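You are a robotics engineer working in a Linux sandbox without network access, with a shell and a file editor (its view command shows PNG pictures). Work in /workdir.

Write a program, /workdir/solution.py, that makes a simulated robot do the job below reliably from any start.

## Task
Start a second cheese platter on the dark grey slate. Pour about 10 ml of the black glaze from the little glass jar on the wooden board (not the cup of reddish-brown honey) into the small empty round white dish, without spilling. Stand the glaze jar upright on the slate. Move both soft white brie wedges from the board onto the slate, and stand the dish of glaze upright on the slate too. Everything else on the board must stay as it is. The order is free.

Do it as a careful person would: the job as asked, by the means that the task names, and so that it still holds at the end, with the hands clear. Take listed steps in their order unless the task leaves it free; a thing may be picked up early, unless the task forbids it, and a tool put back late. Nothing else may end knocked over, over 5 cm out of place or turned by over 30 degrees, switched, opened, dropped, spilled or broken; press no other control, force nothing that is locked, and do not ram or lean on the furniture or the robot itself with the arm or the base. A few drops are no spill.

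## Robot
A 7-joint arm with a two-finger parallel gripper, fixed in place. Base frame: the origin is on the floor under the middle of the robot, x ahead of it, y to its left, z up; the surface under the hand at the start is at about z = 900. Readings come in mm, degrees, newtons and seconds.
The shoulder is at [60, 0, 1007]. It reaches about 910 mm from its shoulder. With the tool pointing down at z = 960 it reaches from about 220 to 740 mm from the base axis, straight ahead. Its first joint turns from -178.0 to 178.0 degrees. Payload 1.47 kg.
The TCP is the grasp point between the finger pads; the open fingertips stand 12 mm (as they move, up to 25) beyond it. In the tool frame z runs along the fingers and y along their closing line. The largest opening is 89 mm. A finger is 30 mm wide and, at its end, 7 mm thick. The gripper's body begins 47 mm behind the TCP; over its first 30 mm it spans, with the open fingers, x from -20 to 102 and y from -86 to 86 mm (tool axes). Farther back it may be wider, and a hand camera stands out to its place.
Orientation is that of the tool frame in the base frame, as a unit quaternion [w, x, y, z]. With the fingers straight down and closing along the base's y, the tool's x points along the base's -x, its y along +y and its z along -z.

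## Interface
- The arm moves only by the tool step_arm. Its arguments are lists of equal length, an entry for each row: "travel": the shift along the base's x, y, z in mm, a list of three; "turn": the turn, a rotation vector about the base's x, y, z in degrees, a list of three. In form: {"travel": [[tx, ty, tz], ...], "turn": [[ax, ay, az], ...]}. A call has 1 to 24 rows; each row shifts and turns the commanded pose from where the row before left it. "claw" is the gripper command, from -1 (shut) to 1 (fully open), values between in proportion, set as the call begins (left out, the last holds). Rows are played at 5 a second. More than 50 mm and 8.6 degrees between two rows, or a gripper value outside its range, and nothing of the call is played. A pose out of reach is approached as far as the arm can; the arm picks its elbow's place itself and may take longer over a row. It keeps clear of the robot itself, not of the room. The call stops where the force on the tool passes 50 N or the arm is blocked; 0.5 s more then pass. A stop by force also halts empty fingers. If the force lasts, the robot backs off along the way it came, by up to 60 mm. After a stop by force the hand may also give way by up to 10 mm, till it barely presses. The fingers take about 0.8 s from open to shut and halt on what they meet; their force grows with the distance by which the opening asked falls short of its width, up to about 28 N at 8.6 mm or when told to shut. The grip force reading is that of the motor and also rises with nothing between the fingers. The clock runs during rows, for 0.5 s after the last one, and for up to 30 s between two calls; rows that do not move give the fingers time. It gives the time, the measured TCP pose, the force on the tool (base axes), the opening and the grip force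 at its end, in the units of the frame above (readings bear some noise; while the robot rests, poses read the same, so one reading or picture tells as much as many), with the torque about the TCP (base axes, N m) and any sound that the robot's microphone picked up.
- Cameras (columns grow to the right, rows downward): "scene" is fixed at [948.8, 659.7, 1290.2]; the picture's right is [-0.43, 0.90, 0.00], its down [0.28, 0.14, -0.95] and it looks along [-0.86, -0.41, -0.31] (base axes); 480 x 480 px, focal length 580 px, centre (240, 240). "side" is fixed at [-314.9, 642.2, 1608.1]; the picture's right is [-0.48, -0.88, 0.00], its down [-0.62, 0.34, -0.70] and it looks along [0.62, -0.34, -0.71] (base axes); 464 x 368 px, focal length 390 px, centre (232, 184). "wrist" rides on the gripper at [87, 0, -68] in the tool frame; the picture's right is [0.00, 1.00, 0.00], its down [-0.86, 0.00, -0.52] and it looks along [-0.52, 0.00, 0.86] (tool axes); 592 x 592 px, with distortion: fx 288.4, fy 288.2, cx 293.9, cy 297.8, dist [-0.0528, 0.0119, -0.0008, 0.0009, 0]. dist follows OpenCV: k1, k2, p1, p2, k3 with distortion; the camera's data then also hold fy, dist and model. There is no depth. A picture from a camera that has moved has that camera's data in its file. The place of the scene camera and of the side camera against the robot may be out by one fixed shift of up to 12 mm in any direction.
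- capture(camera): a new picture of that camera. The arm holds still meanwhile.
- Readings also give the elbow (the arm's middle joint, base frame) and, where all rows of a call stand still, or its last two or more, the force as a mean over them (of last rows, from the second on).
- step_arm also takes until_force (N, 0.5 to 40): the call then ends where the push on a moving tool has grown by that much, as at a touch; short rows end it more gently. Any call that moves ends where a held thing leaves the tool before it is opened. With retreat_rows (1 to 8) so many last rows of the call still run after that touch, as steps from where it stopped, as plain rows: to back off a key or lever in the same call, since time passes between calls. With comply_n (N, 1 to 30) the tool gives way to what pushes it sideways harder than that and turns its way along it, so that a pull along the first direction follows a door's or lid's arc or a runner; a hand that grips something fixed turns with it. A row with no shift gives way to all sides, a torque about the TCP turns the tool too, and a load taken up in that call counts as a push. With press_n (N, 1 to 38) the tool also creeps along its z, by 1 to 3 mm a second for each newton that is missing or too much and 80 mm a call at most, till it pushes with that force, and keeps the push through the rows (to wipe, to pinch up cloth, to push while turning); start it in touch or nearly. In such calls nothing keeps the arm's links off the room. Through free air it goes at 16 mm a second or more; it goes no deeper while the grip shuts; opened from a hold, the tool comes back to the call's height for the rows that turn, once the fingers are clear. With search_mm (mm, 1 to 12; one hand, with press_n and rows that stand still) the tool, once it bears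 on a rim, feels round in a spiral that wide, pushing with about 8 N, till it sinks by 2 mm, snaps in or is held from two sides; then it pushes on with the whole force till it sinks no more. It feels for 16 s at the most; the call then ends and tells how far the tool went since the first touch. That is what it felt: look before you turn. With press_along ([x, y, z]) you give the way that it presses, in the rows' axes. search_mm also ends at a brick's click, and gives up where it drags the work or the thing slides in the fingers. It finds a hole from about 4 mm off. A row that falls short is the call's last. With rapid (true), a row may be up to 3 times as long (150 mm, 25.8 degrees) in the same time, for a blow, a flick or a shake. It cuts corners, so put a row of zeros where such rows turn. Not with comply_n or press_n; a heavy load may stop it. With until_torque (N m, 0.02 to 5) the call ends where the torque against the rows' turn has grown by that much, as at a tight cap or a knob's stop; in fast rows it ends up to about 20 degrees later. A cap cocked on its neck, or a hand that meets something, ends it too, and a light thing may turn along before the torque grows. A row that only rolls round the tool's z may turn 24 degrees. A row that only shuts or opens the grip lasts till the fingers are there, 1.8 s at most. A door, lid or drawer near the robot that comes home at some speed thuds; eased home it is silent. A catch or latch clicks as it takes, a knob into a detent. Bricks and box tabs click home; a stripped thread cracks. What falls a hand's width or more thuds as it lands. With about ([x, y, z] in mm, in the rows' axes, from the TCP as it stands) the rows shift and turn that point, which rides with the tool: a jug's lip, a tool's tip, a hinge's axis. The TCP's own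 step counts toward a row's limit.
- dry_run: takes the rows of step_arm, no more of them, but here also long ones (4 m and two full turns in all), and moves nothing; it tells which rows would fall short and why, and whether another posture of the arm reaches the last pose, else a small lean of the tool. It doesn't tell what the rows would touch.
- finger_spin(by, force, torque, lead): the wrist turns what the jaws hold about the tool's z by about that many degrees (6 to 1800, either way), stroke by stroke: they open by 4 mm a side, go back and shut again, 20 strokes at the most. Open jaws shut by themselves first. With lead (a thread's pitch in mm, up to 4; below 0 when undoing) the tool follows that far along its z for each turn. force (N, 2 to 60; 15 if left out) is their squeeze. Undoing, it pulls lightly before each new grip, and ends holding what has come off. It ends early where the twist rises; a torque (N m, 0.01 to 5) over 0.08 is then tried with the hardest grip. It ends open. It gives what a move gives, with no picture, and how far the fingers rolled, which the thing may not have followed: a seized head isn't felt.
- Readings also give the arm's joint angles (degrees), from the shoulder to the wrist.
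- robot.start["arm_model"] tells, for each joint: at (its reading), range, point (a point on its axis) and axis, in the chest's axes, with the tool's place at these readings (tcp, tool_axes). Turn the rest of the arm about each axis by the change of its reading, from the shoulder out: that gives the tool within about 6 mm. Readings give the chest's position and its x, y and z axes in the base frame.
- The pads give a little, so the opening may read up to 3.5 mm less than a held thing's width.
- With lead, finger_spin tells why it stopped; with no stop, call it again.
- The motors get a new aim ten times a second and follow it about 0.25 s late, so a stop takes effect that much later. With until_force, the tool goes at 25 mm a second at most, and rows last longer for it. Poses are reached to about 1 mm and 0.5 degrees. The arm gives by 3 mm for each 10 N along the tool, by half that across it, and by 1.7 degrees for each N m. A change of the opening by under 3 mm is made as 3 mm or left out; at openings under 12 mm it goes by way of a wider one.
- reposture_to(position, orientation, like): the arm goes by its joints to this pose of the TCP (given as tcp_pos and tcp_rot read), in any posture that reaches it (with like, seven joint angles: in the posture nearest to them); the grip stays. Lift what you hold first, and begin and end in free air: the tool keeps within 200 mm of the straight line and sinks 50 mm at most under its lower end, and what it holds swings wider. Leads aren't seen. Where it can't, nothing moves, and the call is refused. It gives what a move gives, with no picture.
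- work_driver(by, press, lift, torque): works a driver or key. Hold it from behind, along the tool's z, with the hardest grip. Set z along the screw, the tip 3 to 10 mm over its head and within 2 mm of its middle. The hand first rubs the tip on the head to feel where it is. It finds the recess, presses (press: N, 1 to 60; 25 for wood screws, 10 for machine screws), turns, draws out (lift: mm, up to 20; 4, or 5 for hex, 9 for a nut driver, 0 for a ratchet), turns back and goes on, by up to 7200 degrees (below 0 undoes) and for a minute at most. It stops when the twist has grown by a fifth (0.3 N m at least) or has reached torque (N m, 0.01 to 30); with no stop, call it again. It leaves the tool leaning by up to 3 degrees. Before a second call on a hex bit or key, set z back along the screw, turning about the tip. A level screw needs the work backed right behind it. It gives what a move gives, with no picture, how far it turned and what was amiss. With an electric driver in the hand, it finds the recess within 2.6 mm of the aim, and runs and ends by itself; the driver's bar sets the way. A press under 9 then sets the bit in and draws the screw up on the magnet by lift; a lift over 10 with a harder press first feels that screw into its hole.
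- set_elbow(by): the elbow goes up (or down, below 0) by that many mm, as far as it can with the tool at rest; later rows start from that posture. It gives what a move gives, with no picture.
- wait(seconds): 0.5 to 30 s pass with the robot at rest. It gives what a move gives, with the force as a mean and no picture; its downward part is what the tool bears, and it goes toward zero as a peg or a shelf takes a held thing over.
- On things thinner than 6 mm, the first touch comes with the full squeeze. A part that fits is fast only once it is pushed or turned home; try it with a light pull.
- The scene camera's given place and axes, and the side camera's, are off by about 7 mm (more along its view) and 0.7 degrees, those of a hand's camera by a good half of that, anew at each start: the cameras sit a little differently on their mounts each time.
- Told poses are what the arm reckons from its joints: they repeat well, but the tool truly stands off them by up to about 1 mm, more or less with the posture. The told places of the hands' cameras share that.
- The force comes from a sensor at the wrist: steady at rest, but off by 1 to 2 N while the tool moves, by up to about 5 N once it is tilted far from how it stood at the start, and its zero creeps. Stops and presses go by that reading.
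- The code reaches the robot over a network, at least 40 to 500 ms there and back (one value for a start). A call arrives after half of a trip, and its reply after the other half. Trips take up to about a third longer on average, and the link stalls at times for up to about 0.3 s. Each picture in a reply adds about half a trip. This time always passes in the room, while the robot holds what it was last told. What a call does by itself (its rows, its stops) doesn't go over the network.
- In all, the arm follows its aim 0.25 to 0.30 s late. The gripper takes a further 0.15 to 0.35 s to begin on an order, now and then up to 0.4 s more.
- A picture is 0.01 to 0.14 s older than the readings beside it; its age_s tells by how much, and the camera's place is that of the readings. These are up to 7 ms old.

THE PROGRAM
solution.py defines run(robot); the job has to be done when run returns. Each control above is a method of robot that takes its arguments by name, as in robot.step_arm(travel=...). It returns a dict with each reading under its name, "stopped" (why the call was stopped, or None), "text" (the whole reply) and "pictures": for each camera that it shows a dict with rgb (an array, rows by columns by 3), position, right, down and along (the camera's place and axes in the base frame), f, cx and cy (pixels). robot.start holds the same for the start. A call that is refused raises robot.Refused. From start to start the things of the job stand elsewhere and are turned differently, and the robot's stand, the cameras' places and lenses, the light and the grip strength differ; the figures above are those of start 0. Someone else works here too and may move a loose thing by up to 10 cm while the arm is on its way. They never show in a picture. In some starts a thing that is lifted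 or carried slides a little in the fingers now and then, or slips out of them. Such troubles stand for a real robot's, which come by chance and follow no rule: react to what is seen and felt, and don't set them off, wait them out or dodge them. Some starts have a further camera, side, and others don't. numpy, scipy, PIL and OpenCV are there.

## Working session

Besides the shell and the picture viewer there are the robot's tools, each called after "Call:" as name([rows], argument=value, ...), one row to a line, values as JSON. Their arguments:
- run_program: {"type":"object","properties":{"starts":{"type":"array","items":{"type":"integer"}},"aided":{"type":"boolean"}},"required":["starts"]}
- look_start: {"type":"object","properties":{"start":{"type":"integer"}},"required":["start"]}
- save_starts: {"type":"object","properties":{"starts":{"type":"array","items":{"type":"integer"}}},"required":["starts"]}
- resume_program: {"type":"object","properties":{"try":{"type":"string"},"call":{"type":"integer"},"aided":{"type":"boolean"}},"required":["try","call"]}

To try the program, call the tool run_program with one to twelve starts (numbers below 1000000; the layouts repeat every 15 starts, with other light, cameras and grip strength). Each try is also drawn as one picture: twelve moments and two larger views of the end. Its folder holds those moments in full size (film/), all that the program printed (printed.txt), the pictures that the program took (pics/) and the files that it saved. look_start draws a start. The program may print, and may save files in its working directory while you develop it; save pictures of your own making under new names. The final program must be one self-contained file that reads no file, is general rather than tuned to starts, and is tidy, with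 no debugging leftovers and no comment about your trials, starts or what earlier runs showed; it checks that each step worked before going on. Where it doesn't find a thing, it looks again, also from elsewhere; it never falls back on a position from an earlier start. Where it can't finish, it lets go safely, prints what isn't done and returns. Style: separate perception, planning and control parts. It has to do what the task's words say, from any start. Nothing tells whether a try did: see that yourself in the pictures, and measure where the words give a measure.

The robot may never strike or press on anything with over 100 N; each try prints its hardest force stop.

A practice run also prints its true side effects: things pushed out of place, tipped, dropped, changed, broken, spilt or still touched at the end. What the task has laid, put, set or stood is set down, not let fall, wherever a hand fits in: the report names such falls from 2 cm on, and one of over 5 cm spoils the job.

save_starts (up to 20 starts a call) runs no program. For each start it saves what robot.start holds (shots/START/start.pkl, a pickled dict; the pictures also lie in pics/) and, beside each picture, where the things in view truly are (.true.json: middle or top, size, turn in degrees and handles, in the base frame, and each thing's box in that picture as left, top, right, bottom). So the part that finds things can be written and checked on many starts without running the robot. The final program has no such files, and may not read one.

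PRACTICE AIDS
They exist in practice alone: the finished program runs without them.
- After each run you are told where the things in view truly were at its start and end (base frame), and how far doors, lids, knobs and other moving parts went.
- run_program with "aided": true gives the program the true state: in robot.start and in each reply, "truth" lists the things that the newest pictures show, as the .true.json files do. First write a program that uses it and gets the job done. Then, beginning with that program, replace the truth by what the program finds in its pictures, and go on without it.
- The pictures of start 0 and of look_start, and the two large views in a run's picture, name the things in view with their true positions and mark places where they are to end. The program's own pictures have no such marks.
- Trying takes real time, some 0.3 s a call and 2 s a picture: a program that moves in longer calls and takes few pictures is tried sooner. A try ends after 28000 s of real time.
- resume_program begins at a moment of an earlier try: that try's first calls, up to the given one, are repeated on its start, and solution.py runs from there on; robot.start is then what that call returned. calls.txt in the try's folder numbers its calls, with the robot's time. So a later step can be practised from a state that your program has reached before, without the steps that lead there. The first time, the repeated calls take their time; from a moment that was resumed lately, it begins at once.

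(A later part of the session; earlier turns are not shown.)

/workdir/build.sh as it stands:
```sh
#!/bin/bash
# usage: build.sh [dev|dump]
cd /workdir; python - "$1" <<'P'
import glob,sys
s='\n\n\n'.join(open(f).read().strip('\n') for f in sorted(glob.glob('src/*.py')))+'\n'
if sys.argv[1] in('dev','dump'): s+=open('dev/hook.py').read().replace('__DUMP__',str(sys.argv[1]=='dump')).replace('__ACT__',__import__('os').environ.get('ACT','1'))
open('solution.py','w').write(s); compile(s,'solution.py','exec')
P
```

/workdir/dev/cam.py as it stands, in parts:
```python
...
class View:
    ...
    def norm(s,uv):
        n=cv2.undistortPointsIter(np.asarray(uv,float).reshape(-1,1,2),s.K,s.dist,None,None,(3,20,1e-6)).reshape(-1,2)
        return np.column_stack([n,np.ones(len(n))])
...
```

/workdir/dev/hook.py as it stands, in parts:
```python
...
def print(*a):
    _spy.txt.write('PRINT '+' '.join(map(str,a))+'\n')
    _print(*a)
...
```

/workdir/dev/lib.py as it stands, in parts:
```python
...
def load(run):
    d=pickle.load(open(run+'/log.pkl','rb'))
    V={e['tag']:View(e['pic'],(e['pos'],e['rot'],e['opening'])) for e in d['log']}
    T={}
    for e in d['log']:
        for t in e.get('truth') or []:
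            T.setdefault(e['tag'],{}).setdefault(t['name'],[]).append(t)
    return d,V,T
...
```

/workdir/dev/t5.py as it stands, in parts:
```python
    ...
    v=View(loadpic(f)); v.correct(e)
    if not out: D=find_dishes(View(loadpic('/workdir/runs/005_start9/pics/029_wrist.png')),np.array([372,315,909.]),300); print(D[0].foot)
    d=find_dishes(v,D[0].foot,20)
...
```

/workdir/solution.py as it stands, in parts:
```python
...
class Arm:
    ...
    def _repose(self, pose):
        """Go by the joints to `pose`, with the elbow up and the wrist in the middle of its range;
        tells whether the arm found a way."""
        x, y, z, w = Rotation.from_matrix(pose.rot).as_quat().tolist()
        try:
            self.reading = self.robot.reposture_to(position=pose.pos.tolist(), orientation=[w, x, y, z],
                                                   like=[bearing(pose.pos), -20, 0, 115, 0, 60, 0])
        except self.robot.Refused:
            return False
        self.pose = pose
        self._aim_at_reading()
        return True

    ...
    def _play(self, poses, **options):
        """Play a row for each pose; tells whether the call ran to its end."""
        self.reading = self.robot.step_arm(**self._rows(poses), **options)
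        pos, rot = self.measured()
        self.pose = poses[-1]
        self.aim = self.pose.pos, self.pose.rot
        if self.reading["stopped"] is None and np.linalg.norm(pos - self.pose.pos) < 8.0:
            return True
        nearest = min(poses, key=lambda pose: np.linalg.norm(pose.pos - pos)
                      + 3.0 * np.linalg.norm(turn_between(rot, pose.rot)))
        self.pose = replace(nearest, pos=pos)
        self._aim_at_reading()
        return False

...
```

Call:
run_program(starts=[105,106,107,108,109,110,111,112,113,114,115,116], aided=false)

```text
start 105: the program ran to its end; ended at 590 s after 281 calls; force stops 1, the hardest at 50 N; side effects: something was spilt; picture: runs/029_start105/film.png
truly, at the start (base frame, mm): small glaze jar middle [371.0, 579.0, 935.0], turned -45.0 degrees; dip dish middle [37.0, 535.0, 915.0], turned -28.0 degrees; slate top [316.0, 207.0, 909.0], turned 144.0 degrees; brie wedge middle [451.0, 514.0, 926.0]; brie wedge middle [439.0, 560.0, 926.0]
truly, at the end (base frame, mm): small glaze jar middle [270.0, 298.0, 928.0], turned -154.0 degrees; dip dish middle [392.0, 188.0, 924.0], turned -92.0 degrees; slate top [316.0, 207.0, 909.0], turned 144.0 degrees; brie wedge middle [277.0, 181.0, 919.0]; brie wedge middle [340.0, 265.0, 919.0]; slate middle [316.0, 207.0, 904.0], turned 144.0 degrees; cheese crumb middle [475.0, 418.0, 918.0], turned -45.0 degrees; cranberry cheese block middle [512.0, 437.0, 933.0], turned -47.0 degrees; cranberry cheese block middle [535.0, 419.0, 922.0], turned -45.0 degrees; almond middle [536.0, 487.0, 951.0], turned 159.0 degrees; almond middle [515.0, 504.0, 951.0], turned -92.0 degrees
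truly, parts that move: hob power key slides from 0 (shut) to 2 (open) mm: -0 at the start, -0 to -0 on the way, -0 at the end
Trying again: the arm stopped in row 9: the force on the tool passed its limit at 50 N (the readings are from after the stop); the commanded pose is now the measured one.
The platter is started.

start 106: the program ran to its end; ended at 432 s after 225 calls; force stops 0; side effects: none; picture: runs/029_start106/film.png
truly, at the start (base frame, mm): small glaze jar middle [441.0, 579.0, 935.0], turned -45.0 degrees; dip dish middle [-10.0, 508.0, 915.0], turned 45.0 degrees; slate top [378.0, 360.0, 909.0], turned 140.0 degrees; brie wedge middle [521.0, 514.0, 926.0]; brie wedge middle [509.0, 560.0, 926.0]; slate middle [378.0, 360.0, 904.0], turned 140.0 degrees; cranberry cheese block middle [582.0, 437.0, 933.0], turned -47.0 degrees; cranberry cheese block middle [605.0, 419.0, 922.0], turned -45.0 degrees; cashew middle [599.0, 504.0, 959.0], turned 46.0 degrees; almond middle [594.0, 502.0, 950.0], turned -107.0 degrees; almond middle [610.0, 503.0, 957.0], turned 42.0 degrees; almond middle [592.0, 521.0, 959.0], turned 50.0 degrees; peanut middle [603.0, 516.0, 962.0], turned 41.0 degrees; almond middle [613.0, 497.0, 949.0], turned -17.0 degrees; almond middle [601.0, 517.0, 954.0], turned 21.0 degrees
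truly, at the end (base frame, mm): small glaze jar middle [338.0, 453.0, 928.0], turned -103.0 degrees; dip dish middle [452.0, 335.0, 924.0], turned -13.0 degrees; slate top [378.0, 360.0, 909.0], turned 140.0 degrees; brie wedge middle [268.0, 395.0, 919.0]; brie wedge middle [338.0, 337.0, 919.0]; slate middle [378.0, 360.0, 904.0], turned 140.0 degrees; cheese crumb middle [546.0, 418.0, 918.0], turned -45.0 degrees; cranberry cheese block middle [582.0, 437.0, 933.0], turned -47.0 degrees; cranberry cheese block middle [605.0, 419.0, 922.0], turned -45.0 degrees; almond middle [592.0, 521.0, 959.0], turned 50.0 degrees; emmental wedge middle [391.0, 630.0, 924.0], turned -45.0 degrees; cashew middle [601.0, 536.0, 964.0], turned 79.0 degrees; nut bowl middle [613.0, 510.0, 938.0], turned -45.0 degrees; cashew middle [640.0, 510.0, 955.0], turned -97.0 degrees; pecan middle [536.0, 599.0, 920.0], turned -116.0 degrees; emmental wedge middle [415.0, 657.0, 935.0], turned -44.0 degrees
truly, parts that move: left peninsula cupboard door turns from 0 (shut) to 108 (open) degrees: 0 at the start, 0 to 0 on the way, 0 at the end
The platter is started.

start 107: the program ran to its end; ended at 443 s after 223 calls; force stops 0; side effects: none; picture: runs/029_start107/film.png
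truly, at the start (base frame, mm): small glaze jar middle [371.0, 579.0, 935.0], turned -45.0 degrees; dip dish middle [31.0, 658.0, 915.0], turned -131.0 degrees; slate top [303.0, 272.0, 909.0], turned 61.0 degrees; brie wedge middle [451.0, 514.0, 926.0]; brie wedge middle [439.0, 560.0, 926.0]; slate middle [303.0, 272.0, 904.0], turned 61.0 degrees; cranberry cheese block middle [512.0, 437.0, 933.0], turned -47.0 degrees; cranberry cheese block middle [535.0, 419.0, 922.0], turned -45.0 degrees; cashew middle [528.0, 504.0, 959.0], turned 46.0 degrees; almond middle [536.0, 487.0, 951.0], turned 159.0 degrees; almond middle [523.0, 502.0, 950.0], turned -107.0 degrees; almond middle [522.0, 521.0, 959.0], turned 50.0 degrees; almond middle [539.0, 503.0, 957.0], turned 42.0 degrees; peanut middle [544.0, 496.0, 956.0], turned 56.0 degrees; peanut middle [533.0, 516.0, 962.0], turned 41.0 degrees; peanut middle [552.0, 488.0, 952.0], turned -33.0 degrees
truly, at the end (base frame, mm): small glaze jar middle [301.0, 170.0, 928.0], turned 148.0 degrees; dip dish middle [363.0, 322.0, 924.0], turned 180.0 degrees; slate top [303.0, 272.0, 909.0], turned 61.0 degrees; brie wedge middle [265.0, 327.0, 919.0]; brie wedge middle [348.0, 230.0, 919.0]; slate middle [303.0, 272.0, 904.0], turned 61.0 degrees; cheese crumb middle [475.0, 418.0, 918.0], turned -45.0 degrees; cranberry cheese block middle [512.0, 437.0, 933.0], turned -47.0 degrees; cranberry cheese block middle [535.0, 419.0, 922.0], turned -45.0 degrees; almond middle [536.0, 487.0, 951.0], turned 159.0 degrees; cashew middle [528.0, 504.0, 959.0], turned 46.0 degrees; almond middle [523.0, 502.0, 950.0], turned -107.0 degrees; almond middle [522.0, 521.0, 959.0], turned 50.0 degrees; almond middle [539.0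, 503.0, 957.0], turned 42.0 degrees; peanut middle [544.0, 496.0, 956.0], turned 56.0 degrees; peanut middle [552.0, 488.0, 952.0], turned -33.0 degrees
truly, parts that move: hob power key slides from 0 (shut) to 2 (open) mm: -0 at the start, -0 to -0 on the way, -0 at the end; hob minus key slides from 0 (shut) to 2 (open) mm: -0 at the start, -0 to -0 on the way, -0 at the end
The platter is started.

start 108: the simulator could not run this start; take another

start 109: the program ran to its end; ended at 449 s after 234 calls; force stops 0; side effects: none; picture: runs/029_start109/film.png
truly, at the start (base frame, mm): small glaze jar middle [406.0, 543.0, 935.0], turned -45.0 degrees; dip dish middle [3.0, 462.0, 915.0], turned -60.0 degrees; slate top [419.0, 164.0, 909.0], turned 170.0 degrees; brie wedge middle [486.0, 479.0, 926.0]; brie wedge middle [474.0, 525.0, 926.0]; slate middle [419.0, 164.0, 904.0], turned 170.0 degrees; emmental wedge middle [356.0, 595.0, 924.0], turned -45.0 degrees; cranberry cheese block middle [547.0, 402.0, 933.0], turned -47.0 degrees; cashew middle [563.0, 469.0, 959.0], turned 46.0 degrees; almond middle [557.0, 486.0, 959.0], turned 50.0 degrees; emmental wedge middle [380.0, 622.0, 935.0], turned -44.0 degrees; almond middle [559.0, 467.0, 950.0], turned -107.0 degrees; almond middle [571.0, 451.0, 951.0], turned 159.0 degrees
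truly, at the end (base frame, mm): small glaze jar middle [352.0, 224.0, 928.0], turned 178.0 degrees; dip dish middle [497.0, 182.0, 924.0], turned -136.0 degrees; slate top [419.0, 164.0, 909.0], turned 170.0 degrees; brie wedge middle [441.0, 115.0, 919.0]; brie wedge middle [309.0, 155.0, 919.0]; slate middle [419.0, 164.0, 904.0], turned 170.0 degrees; cheese crumb middle [511.0, 383.0, 918.0], turned -45.0 degrees; cranberry cheese block middle [547.0, 402.0, 933.0], turned -47.0 degrees; cranberry cheese block middle [570.0, 383.0, 922.0], turned -45.0 degrees; almond middle [571.0, 451.0, 951.0], turned 159.0 degrees; hob power key middle [704.0, 24.0, 906.0], slid to -0.0 (shut 0.0, open 2.0); cashew middle [563.0, 469.0, 959.0], turned 46.0 degrees; peanut middle [587.0, 452.0, 952.0], turned -33.0 degrees; peanut middle [580.0, 461.0, 956.0], turned 56.0 degrees; almond middle [574.0, 467.0, 957.0], turned 42.0 degrees; almond middle [557.0, 486.0, 959.0], turned 50.0 degrees
truly, parts that move: hob power key slides from 0 (shut) to 2 (open) mm: -0 at the start, -0 to -0 on the way, -0 at the end
The platter is started.

start 110: the program ran to its end; ended at 530 s after 239 calls; force stops 0; side effects: none; picture: runs/029_start110/film.png
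truly, at the start (base frame, mm): small glaze jar middle [406.0, 543.0, 935.0], turned -45.0 degrees; dip dish middle [34.0, 605.0, 915.0], turned 45.0 degrees; slate top [412.0, 200.0, 909.0], turned 141.0 degrees; brie wedge middle [486.0, 479.0, 926.0]; brie wedge middle [474.0, 525.0, 926.0]; slate middle [412.0, 200.0, 904.0], turned 141.0 degrees; cheese crumb middle [511.0, 383.0, 918.0], turned -45.0 degrees; cranberry cheese block middle [547.0, 402.0, 933.0], turned -47.0 degrees; cranberry cheese block middle [570.0, 383.0, 922.0], turned -45.0 degrees; almond middle [571.0, 451.0, 951.0], turned 159.0 degrees; cashew middle [563.0, 469.0, 959.0], turned 46.0 degrees; almond middle [559.0, 467.0, 950.0], turned -107.0 degrees; peanut middle [580.0, 461.0, 956.0], turned 56.0 degrees; peanut middle [587.0, 452.0, 952.0], turned -33.0 degrees; almond middle [574.0, 467.0, 957.0], turned 42.0 degrees; almond middle [578.0, 461.0, 949.0], turned -17.0 degrees
truly, at the end (base frame, mm): small glaze jar middle [390.0, 274.0, 928.0], turned -155.0 degrees; dip dish middle [490.0, 175.0, 924.0], turned -15.0 degrees; slate top [412.0, 200.0, 909.0], turned 141.0 degrees; brie wedge middle [322.0, 234.0, 919.0]; brie wedge middle [395.0, 157.0, 919.0]; slate middle [412.0, 200.0, 904.0], turned 141.0 degrees; cheese crumb middle [511.0, 383.0, 918.0], turned -45.0 degrees; cranberry cheese block middle [547.0, 402.0, 933.0], turned -47.0 degrees; cranberry cheese block middle [570.0, 383.0, 922.0], turned -45.0 degrees; cashew middle [563.0, 469.0, 959.0], turned 46.0 degrees; almond middle [559.0, 467.0, 950.0], turned -107.0 degrees; peanut middle [580.0, 461.0, 956.0], turned 56.0 degrees; almond middle [574.0, 467.0, 957.0], turned 42.0 degrees; almond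 middle [557.0, 486.0, 959.0], turned 50.0 degrees; peanut middle [568.0, 481.0, 962.0], turned 41.0 degrees; peanut middle [583.0, 473.0, 960.0], turned 15.0 degrees
truly, parts that move: hob power key slides from 0 (shut) to 2 (open) mm: -0 at the start, -0 to -0 on the way, -0 at the end
Trying again: the dish is no longer where it was.
The platter is started.

start 111: the program ran to its end; ended at 421 s after 227 calls; force stops 0; side effects: none; picture: runs/029_start111/film.png
truly, at the start (base frame, mm): small glaze jar middle [406.0, 543.0, 935.0], turned -45.0 degrees; dip dish middle [160.0, 562.0, 915.0], turned -60.0 degrees; slate top [267.0, 297.0, 909.0], turned -45.0 degrees; brie wedge middle [486.0, 479.0, 926.0]; brie wedge middle [474.0, 525.0, 926.0]; slate middle [267.0, 297.0, 904.0], turned -45.0 degrees; cheese crumb middle [511.0, 383.0, 918.0], turned -45.0 degrees; cranberry cheese block middle [547.0, 402.0, 933.0], turned -47.0 degrees
truly, at the end (base frame, mm): small glaze jar middle [363.0, 263.0, 928.0], turned -61.0 degrees; dip dish middle [235.0, 369.0, 924.0], turned -80.0 degrees; slate top [267.0, 297.0, 909.0], turned -45.0 degrees; brie wedge middle [309.0, 211.0, 919.0]; brie wedge middle [245.0, 254.0, 919.0]; slate middle [267.0, 297.0, 904.0], turned -45.0 degrees; cheese crumb middle [511.0, 383.0, 918.0], turned -45.0 degrees; cranberry cheese block middle [547.0, 402.0, 933.0], turned -47.0 degrees; cranberry cheese block middle [570.0, 383.0, 922.0], turned -45.0 degrees; almond middle [551.0, 469.0, 951.0], turned -92.0 degrees; emmental wedge middle [356.0, 595.0, 924.0], turned -45.0 degrees; cashew middle [563.0, 469.0, 959.0], turned 46.0 degrees; almond middle [557.0, 486.0, 959.0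], turned 50.0 degrees; cashew middle [566.0, 501.0, 964.0], turned 79.0 degrees; nut bowl middle [578.0, 475.0, 938.0], turned -45.0 degrees; emmental wedge middle [380.0, 622.0, 935.0], turned -44.0 degrees
truly, parts that move: hob power key slides from 0 (shut) to 2 (open) mm: -0 at the start, -0 to -0 on the way, -0 at the end
The platter is started.

start 112: the program ran to its end; ended at 403 s after 222 calls; force stops 0; side effects: none; picture: runs/029_start112/film.png
truly, at the start (base frame, mm): small glaze jar middle [441.0, 579.0, 935.0], turned -45.0 degrees; dip dish middle [30.0, 511.0, 915.0], turned -151.0 degrees; slate top [247.0, 392.0, 909.0], turned 56.0 degrees; brie wedge middle [521.0, 514.0, 926.0]; brie wedge middle [509.0, 560.0, 926.0]; slate middle [247.0, 392.0, 904.0], turned 56.0 degrees
truly, at the end (base frame, mm): small glaze jar middle [301.0, 391.0, 928.0], turned -63.0 degrees; dip dish middle [263.0, 474.0, 924.0], turned -172.0 degrees; slate top [247.0, 392.0, 909.0], turned 56.0 degrees; brie wedge middle [175.0, 368.0, 919.0]; brie wedge middle [250.0, 318.0, 919.0]; slate middle [247.0, 392.0, 904.0], turned 56.0 degrees; cheese crumb middle [546.0, 418.0, 918.0], turned -45.0 degrees; emmental wedge middle [391.0, 630.0, 924.0], turned -45.0 degrees; cranberry cheese block middle [582.0, 437.0, 933.0], turned -47.0 degrees; emmental wedge middle [415.0, 657.0, 935.0], turned -44.0 degrees; cranberry cheese block middle [605.0, 419.0, 922.0], turned -45.0 degrees; almond middle [594.0, 502.0, 950.0], turned -107.0 degrees; cashew middle [599.0, 504.0, 959.0], turned 46.0 degrees; almond middle [592.0, 521.0, 959.0], turned 50.0 degrees; almond middle [606.0, 487.0, 951.0], turned 159.0 degrees
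truly, parts that move: left peninsula cupboard door turns from 0 (shut) to 108 (open) degrees: 0 at the start, 0 to 0 on the way, 0 at the end
The platter is started.

start 113: the program ran to its end; ended at 449 s after 247 calls; force stops 0; side effects: none; picture: runs/029_start113/film.png
truly, at the start (base frame, mm): small glaze jar middle [622.0, 97.0, 935.0], turned -90.0 degrees; dip dish middle [413.0, 371.0, 915.0], turned -1.0 degrees; slate top [371.0, -59.0, 909.0], turned 91.0 degrees; brie wedge middle [632.0, -6.0, 926.0]; brie wedge middle [657.0, 36.0, 926.0]; slate middle [371.0, -59.0, 904.0], turned 91.0 degrees
truly, at the end (base frame, mm): small glaze jar middle [414.0, 32.0, 928.0], turned -74.0 degrees; dip dish middle [400.0, -134.0, 924.0], turned -70.0 degrees; slate top [371.0, -59.0, 909.0], turned 91.0 degrees; brie wedge middle [340.0, 1.0, 919.0]; brie wedge middle [432.0, -44.0, 919.0]; slate middle [371.0, -59.0, 904.0], turned 91.0 degrees; cranberry cheese block middle [621.0, -103.0, 933.0], turned -92.0 degrees; emmental wedge middle [622.0, 168.0, 924.0], turned -90.0 degrees; cranberry cheese block middle [624.0, -132.0, 922.0], turned -90.0 degrees; cashew middle [680.0, -67.0, 959.0], turned 1.0 degrees; almond middle [687.0, -51.0, 959.0], turned 5.0 degrees; emmental wedge middle [659.0, 171.0, 935.0], turned -89.0 degrees; cashew middle [704.0, -46.0, 964.0], turned 34.0 degrees; pecan middle [702.0, 44.0, 920.0], turned -161.0 degrees; nut bowl middle [695.0, -73.0, 938.0], turned -90.0 degrees; pecan middle [707.0, 63.0, 920.0], turned 172.0 degrees
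truly, parts that move: left peninsula cupboard door turns from 0 (shut) to 108 (open) degrees: 0 at the start, 0 to 0 on the way, 0 at the end
The platter is started.

start 114: the program ran to its end; ended at 446 s after 240 calls; force stops 0; side effects: none; picture: runs/029_start114/film.png
truly, at the start (base frame, mm): small glaze jar middle [406.0, 543.0, 935.0], turned -45.0 degrees; dip dish middle [249.0, 541.0, 915.0], turned 136.0 degrees; slate top [417.0, 246.0, 909.0], turned -57.0 degrees; brie wedge middle [486.0, 479.0, 926.0]; brie wedge middle [474.0, 525.0, 926.0]; slate middle [417.0, 246.0, 904.0], turned -57.0 degrees
truly, at the end (base frame, mm): small glaze jar middle [514.0, 182.0, 928.0], turned -140.0 degrees; dip dish middle [399.0, 324.0, 924.0], turned 104.0 degrees; slate top [417.0, 246.0, 909.0], turned -57.0 degrees; brie wedge middle [438.0, 134.0, 919.0]; brie wedge middle [374.0, 235.0, 919.0]; slate middle [417.0, 246.0, 904.0], turned -57.0 degrees; cheese crumb middle [511.0, 383.0, 918.0], turned -45.0 degrees; cranberry cheese block middle [547.0, 402.0, 933.0], turned -47.0 degrees; cranberry cheese block middle [570.0, 383.0, 922.0], turned -45.0 degrees; almond middle [571.0, 451.0, 951.0], turned 159.0 degrees; cashew middle [563.0, 469.0, 959.0], turned 46.0 degrees; peanut middle [580.0, 461.0, 956.0], turned 56.0 degrees; almond middle [574.0, 467.0, 957.0], turned 42.0 degrees; peanut middle [587.0, 452.0, 952.0], turned -33.0 degrees; almond middle [557.0, 486.0, 959.0], turned 50.0 degrees; peanut middle [599.0, 458.0, 949.0], turned 45.0 degrees
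truly, parts that move: hob power key slides from 0 (shut) to 2 (open) mm: -0 at the start, -0 to -0 on the way, -0 at the end; hob minus key slides from 0 (shut) to 2 (open) mm: -0 at the start, -0 to -0 on the way, -0 at the end
The platter is started.

start 115: the program ran to its end; ended at 537 s after 233 calls; force stops 0; side effects: none; picture: runs/029_start115/film.png
truly, at the start (base frame, mm): small glaze jar middle [406.0, 614.0, 935.0], turned -45.0 degrees; dip dish middle [175.0, 723.0, 915.0], turned -134.0 degrees; slate top [347.0, 296.0, 909.0], turned 118.0 degrees; brie wedge middle [486.0, 549.0, 926.0]; brie wedge middle [474.0, 596.0, 926.0]; slate middle [347.0, 296.0, 904.0], turned 118.0 degrees; emmental wedge middle [356.0, 665.0, 924.0], turned -45.0 degrees; emmental wedge middle [380.0, 693.0, 935.0], turned -44.0 degrees
truly, at the end (base frame, mm): small glaze jar middle [431.0, 236.0, 928.0], turned -168.0 degrees; dip dish middle [340.0, 376.0, 924.0], turned -162.0 degrees; slate top [347.0, 296.0, 909.0], turned 118.0 degrees; brie wedge middle [357.0, 249.0, 919.0]; brie wedge middle [302.0, 288.0, 919.0]; slate middle [347.0, 296.0, 904.0], turned 118.0 degrees; cheese crumb middle [511.0, 454.0, 918.0], turned -45.0 degrees; cranberry cheese block middle [547.0, 473.0, 933.0], turned -47.0 degrees; cranberry cheese block middle [570.0, 454.0, 922.0], turned -45.0 degrees; almond middle [571.0, 522.0, 951.0], turned 159.0 degrees; cashew middle [563.0, 540.0, 959.0], turned 46.0 degrees; almond middle [574.0, 538.0, 957.0], turned 42.0 degrees; almond middle [557.0, 556.0, 959.0], turned 50.0 degrees; almond middle [580.0, 550.0, 956.0], turned 12.0 degrees; nut bowl middle [578.0, 546.0, 938.0],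 turned -45.0 degrees; cashew middle [566.0, 572.0, 964.0], turned 79.0 degrees
truly, parts that move: hob power key slides from 0 (shut) to 2 (open) mm: -0 at the start, -0 to -0 on the way, -0 at the end
The platter is started.

start 116: the program ran to its end; ended at 446 s after 222 calls; force stops 0; side effects: none; picture: runs/029_start116/film.png
truly, at the start (base frame, mm): small glaze jar middle [622.0, 97.0, 935.0], turned -90.0 degrees; dip dish middle [421.0, 340.0, 915.0], turned -134.0 degrees; slate top [405.0, 93.0, 909.0], turned -98.0 degrees; brie wedge middle [632.0, -6.0, 926.0]; brie wedge middle [657.0, 36.0, 926.0]; slate middle [405.0, 93.0, 904.0], turned -98.0 degrees; emmental wedge middle [622.0, 168.0, 924.0], turned -90.0 degrees
truly, at the end (base frame, mm): small glaze jar middle [438.0, -2.0, 928.0], turned 140.0 degrees; dip dish middle [445.0, 162.0, 924.0], turned -158.0 degrees; slate top [405.0, 93.0, 909.0], turned -98.0 degrees; brie wedge middle [416.0, 59.0, 919.0]; brie wedge middle [350.0, 130.0, 919.0]; slate middle [405.0, 93.0, 904.0], turned -98.0 degrees; emmental wedge middle [622.0, 168.0, 924.0], turned -90.0 degrees; cheese crumb middle [582.0, -91.0, 918.0], turned -90.0 degrees; emmental wedge middle [659.0, 171.0, 935.0], turned -89.0 degrees; cranberry cheese block middle [621.0, -103.0, 933.0], turned -92.0 degrees; cashew middle [680.0, -67.0, 959.0], turned 1.0 degrees; cranberry cheese block middle [624.0, -132.0, 922.0], turned -90.0 degrees; pecan middle [702.0, 44.0, 920.0], turned -161.0 degrees; pecan middle [707.0, 63.0, 920.0], turned 172.0 degrees; cashew middle [704.0, -46.0, 964.0], turned 34.0 degrees; cheddar wedge middle [715.0, 127.0, 924.0], turned -90.0 degrees
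The platter is started.
```

View /workdir/runs/029_start105/film.png

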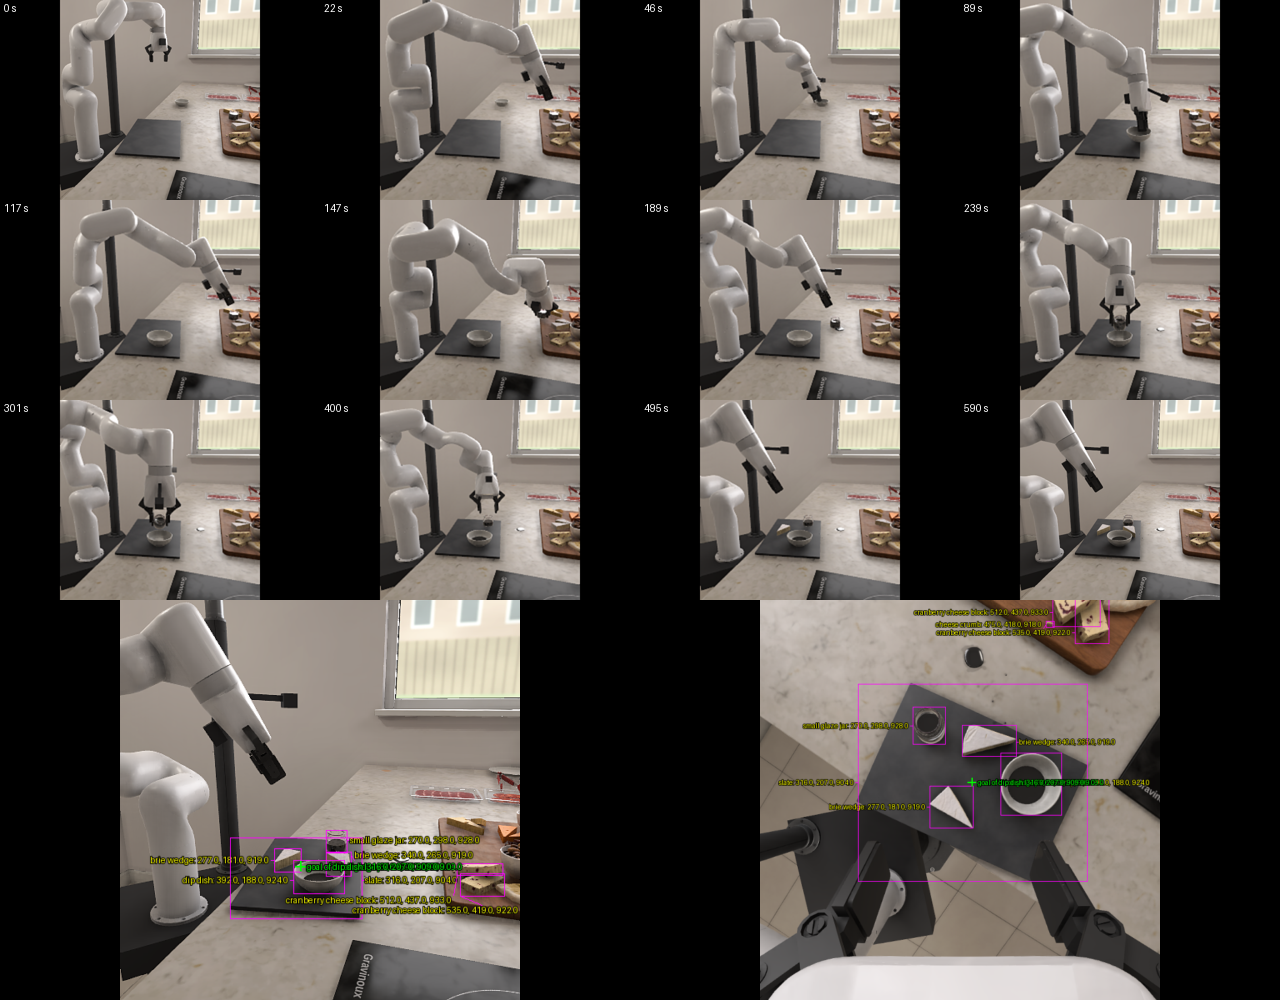

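```bash
cd /workdir && cp solution.py tmp/solution_029.py; awk '$2>100 && $2<400' runs/029_start105/calls.txt | tr '\n' ';' | sed 's/ s / /g; s/step_arm/s/g; s/capture/C/g; s/reposture_to/R/g; s/wait/w/g'; echo; ls runs/029_start105/pics | grep wrist.png | sed 's/_wrist.png//' | tr '\n' ' '; ls runs/029_start105/film
```

```text
42 100.1 w;43 102.3 s;44 103.6 s;45 105.1 s;46 107.5 R;47 109.6 s;48 111.0 w;49 111.3 C;50 114.9 R;51 117.4 s;52 117.8 C;53 118.4 dry_run;54 120.1 s;55 121.6 s;56 124.2 R;57 125.6 s;58 127.1 s;59 127.5 C;60 129.5 s;61 131.0 w;62 135.7 s;63 137.9 s;64 139.4 w;65 139.7 C;66 141.5 s;67 141.9 C;68 142.6 dry_run;69 146.8 s;70 147.2 C;71 151.8 s;72 152.1 C;73 157.0 s;74 157.4 C;75 160.4 s;76 160.7 C;77 162.7 s;78 164.2 s;79 166.2 s;80 167.6 w;81 169.8 s;82 171.3 s;83 172.8 s;84 179.5 R;85 181.4 s;86 182.8 w;87 183.1 C;88 185.4 R;89 187.1 s;90 187.4 C;91 188.0 dry_run;92 189.5 s;93 191.0 s;94 193.0 R;95 196.5 s;96 198.1 s;97 199.5 s;98 199.9 C;99 201.9 s;100 203.4 w;101 208.0 s;102 210.2 s;103 211.6 w;104 212.0 C;105 213.9 s;106 214.2 C;107 214.9 dry_run;108 219.1 s;109 219.4 C;110 223.9 s;111 224.2 C;112 228.5 s;113 228.9 C;114 233.5 s;115 233.9 C;116 235.4 s;117 238.9 s;118 243.2 w;119 243.6 C;120 245.3 s;121 249.6 w;122 249.9 C;123 251.5 s;124 255.9 w;125 256.2 C;126 258.1 s;127 262.4 w;128 262.8 C;129 264.6 s;130 268.9 w;131 269.2 C;132 271.1 s;133 275.4 w;134 275.8 C;135 277.4 s;136 281.7 w;137 282.0 C;138 283.6 s;139 288.1 w;140 288.4 C;141 290.0 s;142 294.3 w;143 294.7 C;144 296.3 s;145 300.7 w;146 301.1 C;147 302.6 s;148 306.9 w;149 307.3 C;150 308.9 s;151 313.3 w;152 313.6 C;153 315.3 s;154 319.6 w;155 319.9 C;156 321.5 s;157 325.8 w;158 326.2 C;159 327.8 s;160 332.1 w;161 332.4 C;162 334.0 s;163 338.4 w;164 338.7 C;165 340.3 s;166 344.6 w;167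 345.0 C;168 346.6 s;169 351.0 w;170 351.3 C;171 352.9 s;172 357.3 w;173 357.6 C;174 359.0 s;175 363.3 w;176 363.7 C;177 367.6 s;178 371.5 w;179 375.4 s;180 378.2 w;181 378.7 dry_run;182 383.0 s;183 387.1 s;184 391.4 s;185 394.6 s;186 396.5 s;187 397.9 w;
000 002 004 007 010 012 015 018 023 030 065 069 077 085 087 091 093 096 098 111 114 125 132 134 137 140 142 144 149 152 156 159 163 166 169 173 176 180 183 186 190 193 196 200 203 206 210 213 233 236 242 278 281 286 326 00_0s.png
01_22s.png
02_46s.png
03_89s.png
04_117s.png
05_147s.png
06_189s.png
07_239s.png
08_301s.png
09_400s.png
10_495s.png
11_590s.png
```

```bash
cd /workdir && ./build.sh dev
```

```text
(no output)
```

Call:
run_program(starts=[105], aided=true)

```text
start 105: the program ran to its end; ended at 509 s after 232 calls; force stops 0; side effects: none; picture: runs/030_start105/film.png
truly, at the start (base frame, mm): small glaze jar middle [371.0, 579.0, 935.0], turned -45.0 degrees; dip dish middle [37.0, 535.0, 915.0], turned -28.0 degrees; slate top [316.0, 207.0, 909.0], turned 144.0 degrees; brie wedge middle [451.0, 514.0, 926.0]; brie wedge middle [439.0, 560.0, 926.0]
truly, at the end (base frame, mm): small glaze jar middle [270.0, 295.0, 928.0], turned -32.0 degrees; dip dish middle [392.0, 188.0, 924.0], turned -93.0 degrees; slate top [316.0, 207.0, 909.0], turned 144.0 degrees; brie wedge middle [251.0, 219.0, 919.0]; brie wedge middle [339.0, 265.0, 919.0]; slate middle [316.0, 207.0, 904.0], turned 144.0 degrees; cheese crumb middle [475.0, 418.0, 918.0], turned -45.0 degrees; cranberry cheese block middle [512.0, 437.0, 933.0], turned -47.0 degrees; cranberry cheese block middle [535.0, 419.0, 922.0], turned -45.0 degrees; almond middle [536.0, 487.0, 951.0], turned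 159.0 degrees
truly, parts that move: hob power key slides from 0 (shut) to 2 (open) mm: -0 at the start, -0 to -0 on the way, -0 at the end
The platter is started.
slides 8 [0. 0. 0. 0. 0. 0.]
t 508.4 46:14.4 48:16.5 50:16.1 52:23.6 54:26.0 56:27.4 58:26.9 59:27.8 60:27.8
```

```bash
cd /workdir && cat > solution.py <<'E'
def run(robot):
    print(robot.start['text'][:900])
    for c in ('wrist','scene'):
        r=robot.capture(camera=c)
        print([(t['name'],t['centre'],t.get('tilt')) for t in r.get('truth') or [] if 'jar' in t['name']])
E
python - <<'E'
import cv2,numpy as np,json
ims=[]
for n in ('085','091','093','096','098','114'):
    im=cv2.imread(f'/workdir/runs/029_start105/pics/{n}_wrist.png'); j=json.load(open(f'/workdir/runs/029_start105/pics/{n}_wrist.json')); print(n,j['position'])
    im=cv2.resize(im[150:560,90:500],(410,410)); cv2.putText(im,n,(5,20),0,0.7,(0,255,255),2); ims.append(im)
cv2.imwrite('/workdir/tmp/a.png',np.vstack([np.hstack(ims[:3]),np.hstack(ims[3:])]))
E
```

```text
085 [361.3, 592.6, 1052.8]
091 [338.0, 545.4, 1062.6]
093 [326.3, 493.3, 1056.2]
096 [338.1, 433.9, 1046.7]
098 [341.2, 413.5, 1036.5]
114 [328.0, 400.5, 1110.7]
```

Call:
resume_program(try="029_start105", call=75, aided=true)

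```text
start 105: the program ran to its end; ended at 162 s after 2 calls; force stops 1, the hardest at 50 N; side effects: balsamic jar is still touched; something was spilt; picture: runs/031_start105/film.png
truly, at the start (base frame, mm): small glaze jar middle [371.0, 579.0, 935.0], turned -45.0 degrees; dip dish middle [37.0, 535.0, 915.0], turned -28.0 degrees; slate top [316.0, 207.0, 909.0], turned 144.0 degrees; brie wedge middle [451.0, 514.0, 926.0]; brie wedge middle [439.0, 560.0, 926.0]
truly, at the end (base frame, mm): small glaze jar middle [326.0, 398.0, 920.0], turned -122.0 degrees; dip dish middle [392.0, 188.0, 924.0], turned -92.0 degrees; slate top [316.0, 207.0, 909.0], turned 144.0 degrees; brie wedge middle [451.0, 514.0, 926.0]; brie wedge middle [439.0, 560.0, 926.0]; cheese crumb middle [475.0, 418.0, 918.0], turned -45.0 degrees; slate middle [316.0, 207.0, 904.0], turned 144.0 degrees; cranberry cheese block middle [512.0, 437.0, 933.0], turned -47.0 degrees; cranberry cheese block middle [535.0, 419.0, 922.0], turned -45.0 degrees; almond middle [515.0, 504.0, 951.0], turned -92.0 degrees; almond middle [523.0, 502.0, 950.0], turned -107.0 degrees; almond middle [536.0, 487.0, 951.0], turned 159.0 degrees; cashew middle [528.0, 504.0, 959.0], turned 46.0 degrees; almond middle [522.0, 521.0, 959.0], turned 50.0 degrees; almond middle [530.0, 517.0, 954.0], turned 21.0 degrees; emmental wedge middle [320.0, 630.0, 924.0], turned -45.0 degrees
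truly, parts that move: left peninsula cupboard door turns from 0 (shut) to 108 (open) degrees: 0 at the start, 0 to 0 on the way, 0 at the end
t: 160.4
tcp_pos: [328.8, 391.5, 940.6]
tcp_rot: [-0.137, 0.858, 0.377, 0.321]
ft_force: [-0.4, -2.2, 4.5]
wrist_torque: [-0.05, 0.15, 0.04]
gripper_width: 42.4
grasp_force: 25.8
joint angles: [-129.4, 11.5, 177.9, 149.9, -55.9, 1.7, 56.4]
elbow: [56.9, -7.0, 1305.0]
joints allow a turn about the tool's z of: [130.0, -240.0]
chest position: [-1.1, -0.7, 1007.0]
chest axes: [[1.0, 0.0, 0.0011], [0.0, 1.0, 0.0009], [-0.0011, -0.0009, 1.0]]
stops so far: 1, the hardest at 50 N
stopped in row 9: the force on the tool passed its limit at 50 N (the readings are from after the stop); the commanded pose is now the measured one
[('small glaze jar', [327.0, 398.0, 922.0], 0)]
[('small glaze jar', [326.0, 398.0, 920.0], 0)]
```

View /workdir/tmp/a.png

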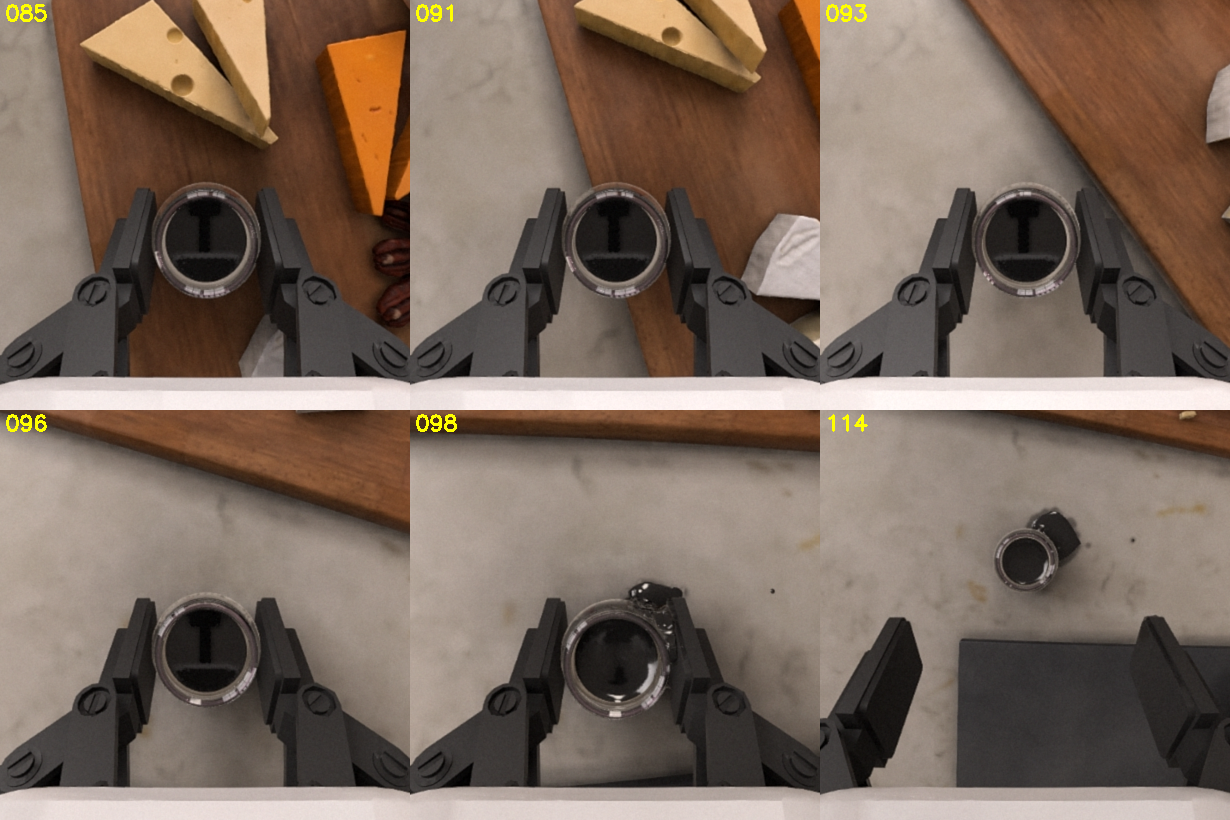

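```bash
cd /workdir && python - <<'E'
import pickle,re,glob,numpy as np
d=pickle.load(open('runs/030_start105/log.pkl','rb'))
m=d['start']['arm_model']
print(type(m), list(m) if isinstance(m,dict) else '')
for j in m['joints']: print(j)
print({k:v for k,v in m.items() if k!='joints'})
E
sed -n 46,80p runs/030_start105/trace.txt | grep -v "capture\|PRINT\|dry_run" | sed 's/ w=.* j=/ j=/; s/stop=.*//; s/uf=.*pos/pos/'
```

```text
<class 'dict'> ['at', 'range', 'point', 'axis', 'slides', 'tcp', 'tool_axes']
46 reposture_to t=106.9 rows=0 pos=[284.0, 148.3, 1096.9] j=[50, -63, -22, 146, 1, 72, -44] 
47 step_arm t=108.7 rows=2 pos=[284.2, 148.4, 1097.0] j=[50, -63, -22, 146, 1, 72, -44] 
48 wait t=110.2 rows=0 pos=[284.2, 148.4, 1097.0] j=[50, -63, -22, 146, 1, 72, -44] 
50 reposture_to t=113.5 rows=0 pos=[350.6, 542.7, 1065.4] j=[61, 5, 1, 106, 0, 39, 0] 
51 step_arm t=115.2 rows=4 pos=[350.4, 541.9, 1009.9] j=[60, 8, 2, 113, 0, 30, 0] 
54 step_arm t=117.7 rows=2 pos=[350.6, 541.8, 1016.2] j=[60, 7, 2, 112, 0, 31, 0] 
55 step_arm t=119.2 rows=3 pos=[350.1, 541.5, 1067.0] j=[60, 5, 2, 106, 0, 39, 0] 
56 reposture_to t=121.5 rows=0 pos=[374.2, 572.5, 1066.1] j=[11, 33, 55, 82, 11, 60, -70] 
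57 step_arm t=123.0 rows=3 pos=[374.2, 572.5, 1036.3] j=[10, 34, 55, 85, 11, 56, -72] 
58 step_arm t=124.5 rows=3 pos=[374.0, 572.7, 991.0] j=[10, 37, 54, 90, 11, 51, -74] 
60 step_arm t=127.0 rows=2 pos=[373.9, 572.8, 991.3] j=[10, 37, 54, 90, 11, 51, -74] 
61 wait t=128.4 rows=0 pos=[373.9, 572.8, 991.3] j=[10, 37, 54, 90, 11, 51, -74] 
62 step_arm t=133.0 rows=19 pos=[374.0, 572.9, 945.2] j=[11, 40, 52, 93, 10, 46, -76] 
63 step_arm t=135.4 rows=2 pos=[374.0, 572.9, 945.4] j=[11, 40, 52, 93, 10, 46, -76] 
64 wait t=136.8 rows=0 pos=[374.0, 572.9, 945.4] j=[11, 40, 52, 93, 10, 46, -76] 
66 step_arm t=139.0 rows=4 pos=[374.3, 573.2, 955.7] j=[11, 39, 53, 92, 10, 47, -76] 
69 step_arm t=144.7 rows=18 pos=[348.4, 519.1, 955.5] j=[-3, 29, 61, 109, 18, 42, -81] 
71 step_arm t=149.9 rows=17 pos=[334.6, 464.6, 946.6] j=[-19, 19, 72, 122, 30, 40, -89] 
73 step_arm t=155.5 rows=19 pos=[339.1, 400.5, 939.6] j=[-58, 13, 104, 135, 40, 37, -94] 
75 step_arm t=160.5 rows=17 pos=[357.4, 343.1, 939.5] j=[-79, 22, 118, 143, 31, 32, -87] Traceback (most recent call last):
  File "<stdin>", line 5, in <module>
KeyError: 'joints'
```

```bash
cd /workdir && python - <<'E'
import pickle,re,glob,numpy as np
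d=pickle.load(open('runs/030_start105/log.pkl','rb'))
m=d['start']['arm_model']
for k,v in m.items(): print(k,v)
# posture statistics of all logged step_arm calls
rows=[]
for r in sorted(glob.glob('runs/02[4-6]_start*')+glob.glob('runs/030*')):
    prev=None; worst=(0,None); lo6=(999,None); j3=(0,None); 
    for l in open(r+'/trace.txt'):
        q=re.search(r'^(\d+) (\w+) t=.* pos=(\[.*?\]) .* j=(\[.*?\])',l)
        if not q: continue
        j=np.array(eval(q[4])); p=np.array(eval(q[3]))
        if q[2]=='step_arm' and prev is not None and 'uf=5.0' in l:
            dj=np.abs(j-prev).max()
            if dj>worst[0]: worst=(int(dj),q[1],j.tolist())
        if q[2]=='step_arm' and p[2]<1000:
            if j[5]<lo6[0]: lo6=(int(j[5]),q[1])
            if abs(j[2])>j3[0]: j3=(int(abs(j[2])),q[1])
        prev=j
    print(r[5:],'dj',worst,'j6',lo6,'j3',j3)
E
```

```text
at [108.16, 3.53, 0.74, 80.35, -0.04, 96.13, -71.11]
range [[-175.0, 175.0], [-116.0, 118.0], [-175.0, 175.0], [-3.0, 181.0], [-175.0, 175.0], [-95.0, 178.0], [-175.0, 175.0]]
point [[60.0, 0.0, 0.0], [60.0, 0.0, 0.0], [54.4, 17.2, 292.4], [37.4, 66.7, 289.2], [-70.1, 381.1, 402.7], [-70.1, 381.1, 402.7], [-94.8, 453.0, 305.7]]
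axis [[0.0, 0.0, 1.0], [-0.9502, -0.3116, 0.0], [-0.0192, 0.0586, 0.9981], [-0.9461, -0.3239, 0.0008], [-0.322, 0.9407, 0.1065], [-0.9461, -0.3238, 0.0001], [0.0, -0.0003, -1.0]]
slides [False, False, False, False, False, False, False]
tcp [-94.8, 453.0, 155.9]
tool_axes [[-1.0, -0.0001, 0.0], [-0.0001, 1.0, -0.0003], [0.0, -0.0003, -1.0]]
024_start52 dj (65, '169', [88, -25, -29, 154, -6, 9, -12]) j6 (2, '100') j3 (64, '172')
024_start70 dj (71, '84', [-111, 23, 167, 150, -54, 23, 67]) j6 (7, '82') j3 (167, '84')
024_start71 dj (60, '218', [23, -43, 12, 165, -24, 23, 47]) j6 (-1, '107') j3 (76, '85')
024_start72 dj (21, '213', [38, 19, 9, 99, 7, 50, -36]) j6 (5, '103') j3 (56, '65')
024_start73 dj (60, '128', [14, 1, -16, 136, -17, 3, 19]) j6 (3, '128') j3 (54, '30')
024_start74 dj (81, '117', [4, -2, 47, 139, -20, 3, 23]) j6 (3, '117') j3 (64, '121')
024_start75 dj (52, '82', [2, -5, 60, 140, 13, 2, -8]) j6 (2, '82') j3 (74, '84')
024_start76 dj (85, '155', [54, 6, -1, 127, -39, 9, 46]) j6 (-2, '226') j3 (56, '142')
025_start52 dj (82, '66', [69, 7, -10, 126, -48, 11, 59]) j6 (8, '64') j3 (74, '142')
025_start71 dj (73, '67', [-158, 25, 175, 155, -39, 13, 45]) j6 (4, '65') j3 (175, '67')
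025_start72 dj (103, '91', [-110, 19, 167, 143, -56, 44, 91]) j6 (6, '89') j3 (167, '91')
025_start77 dj (93, '76', [-106, 23, 168, 146, -57, 44, 92]) j6 (7, '74') j3 (169, '74')
025_start78 dj (0, None) j6 (999, None) j3 (0, None)
025_start79 dj (55, '144', [-150, 31, 175, 161, -27, 12, 28]) j6 (6, '78') j3 (175, '144')
025_start80 dj (34, '72', [-6, -2, 61, 138, 28, 3, -27]) j6 (0, '77') j3 (74, '103')
025_start81 dj (79, '70', [17, -34, 54, 151, 4, 19, 39]) j6 (12, '66') j3 (78, '66')
026_start78 dj (75, '75', [-168, 46, 174, 164, -49, 39, 73]) j6 (13, '73') j3 (174, '75')
026_start82 dj (82, '81', [70, 7, -11, 126, -48, 12, 60]) j6 (8, '79') j3 (76, '154')
026_start83 dj (66, '72', [-56, -39, 71, 149, 46, 16, 0]) j6 (14, '70') j3 (76, '74')
026_start84 dj (43, '71', [3, -36, 57, 152, 31, 16, 7]) j6 (-1, '138') j3 (75, '67')
026_start85 dj (71, '89', [-113, 23, 169, 150, -53, 23, 67]) j6 (6, '87') j3 (169, '89')
026_start86 dj (64, '69', [-14, -43, 50, 155, 2, 28, 50]) j6 (14, '67') j3 (51, '138')
026_start87 dj (97, '75', [-113, 20, 168, 144, -56, 43, 92]) j6 (6, '73') j3 (168, '75')
026_start88 dj (23, '78', [-83, -30, 50, 152, 18, 13, 14]) j6 (0, '72') j3 (71, '146')
026_start89 dj (75, '151', [-129, 43, 174, 164, -50, 36, 72]) j6 (18, '150') j3 (174, '151')
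026_start90 dj (118, '75', [-112, 15, 168, 147, -64, 29, 92]) j6 (-2, '73') j3 (168, '75')
026_start91 dj (88, '71', [58, 6, -5, 127, -43, 10, 52]) j6 (-2, '145') j3 (55, '58')
026_start92 dj (36, '100', [75, 4, -11, 126, -54, 22, 75]) j6 (7, '93') j3 (56, '69')
030_start105 dj (39, '73', [-58, 13, 104, 135, 40, 37, -94]) j6 (32, '75') j3 (153, '111')
```

```bash
cd /workdir && cat > solution.py <<'E'
import numpy as np
from scipy.spatial.transform import Rotation
def run(robot):
    r=robot.start
    r=robot.wait(seconds=0.5)
    print(r['tcp_pos'],r['tcp_rot'],r['joint angles'],r['elbow'])
    p0=np.array(r['tcp_pos']); w,x,y,z=r['tcp_rot']; R0=Rotation.from_quat([x,y,z,w])
    R1=Rotation.from_quat([0.858,0.377,0.321,-0.137]); p1=np.array([328.8,391.5,940.6])
    d=p1-p0; t=(R1*R0.inv()).as_rotvec(degrees=True); print(d,t)
    n=np.linalg.norm(d[:2]); d=np.array([d[0],d[1],0])/n; t=np.array([0,0,t[2]])/n
    r=robot.step_arm(travel=[[0,0,10]]*4,turn=[[0,0,0]]*4); p=p0+[0,0,40]
    print(r['tcp_pos'],r['joint angles'])
    for i in range(10):
        r=robot.step_arm(travel=[(d*4).tolist()]*2,turn=[(t*4).tolist()]*2,until_force=5); p=p+8*d
        print(r['t'],np.round(np.array(r['tcp_pos'])-p,1),np.round(r['joint angles']),r['stopped'])
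E
```

```text
(no output)
```

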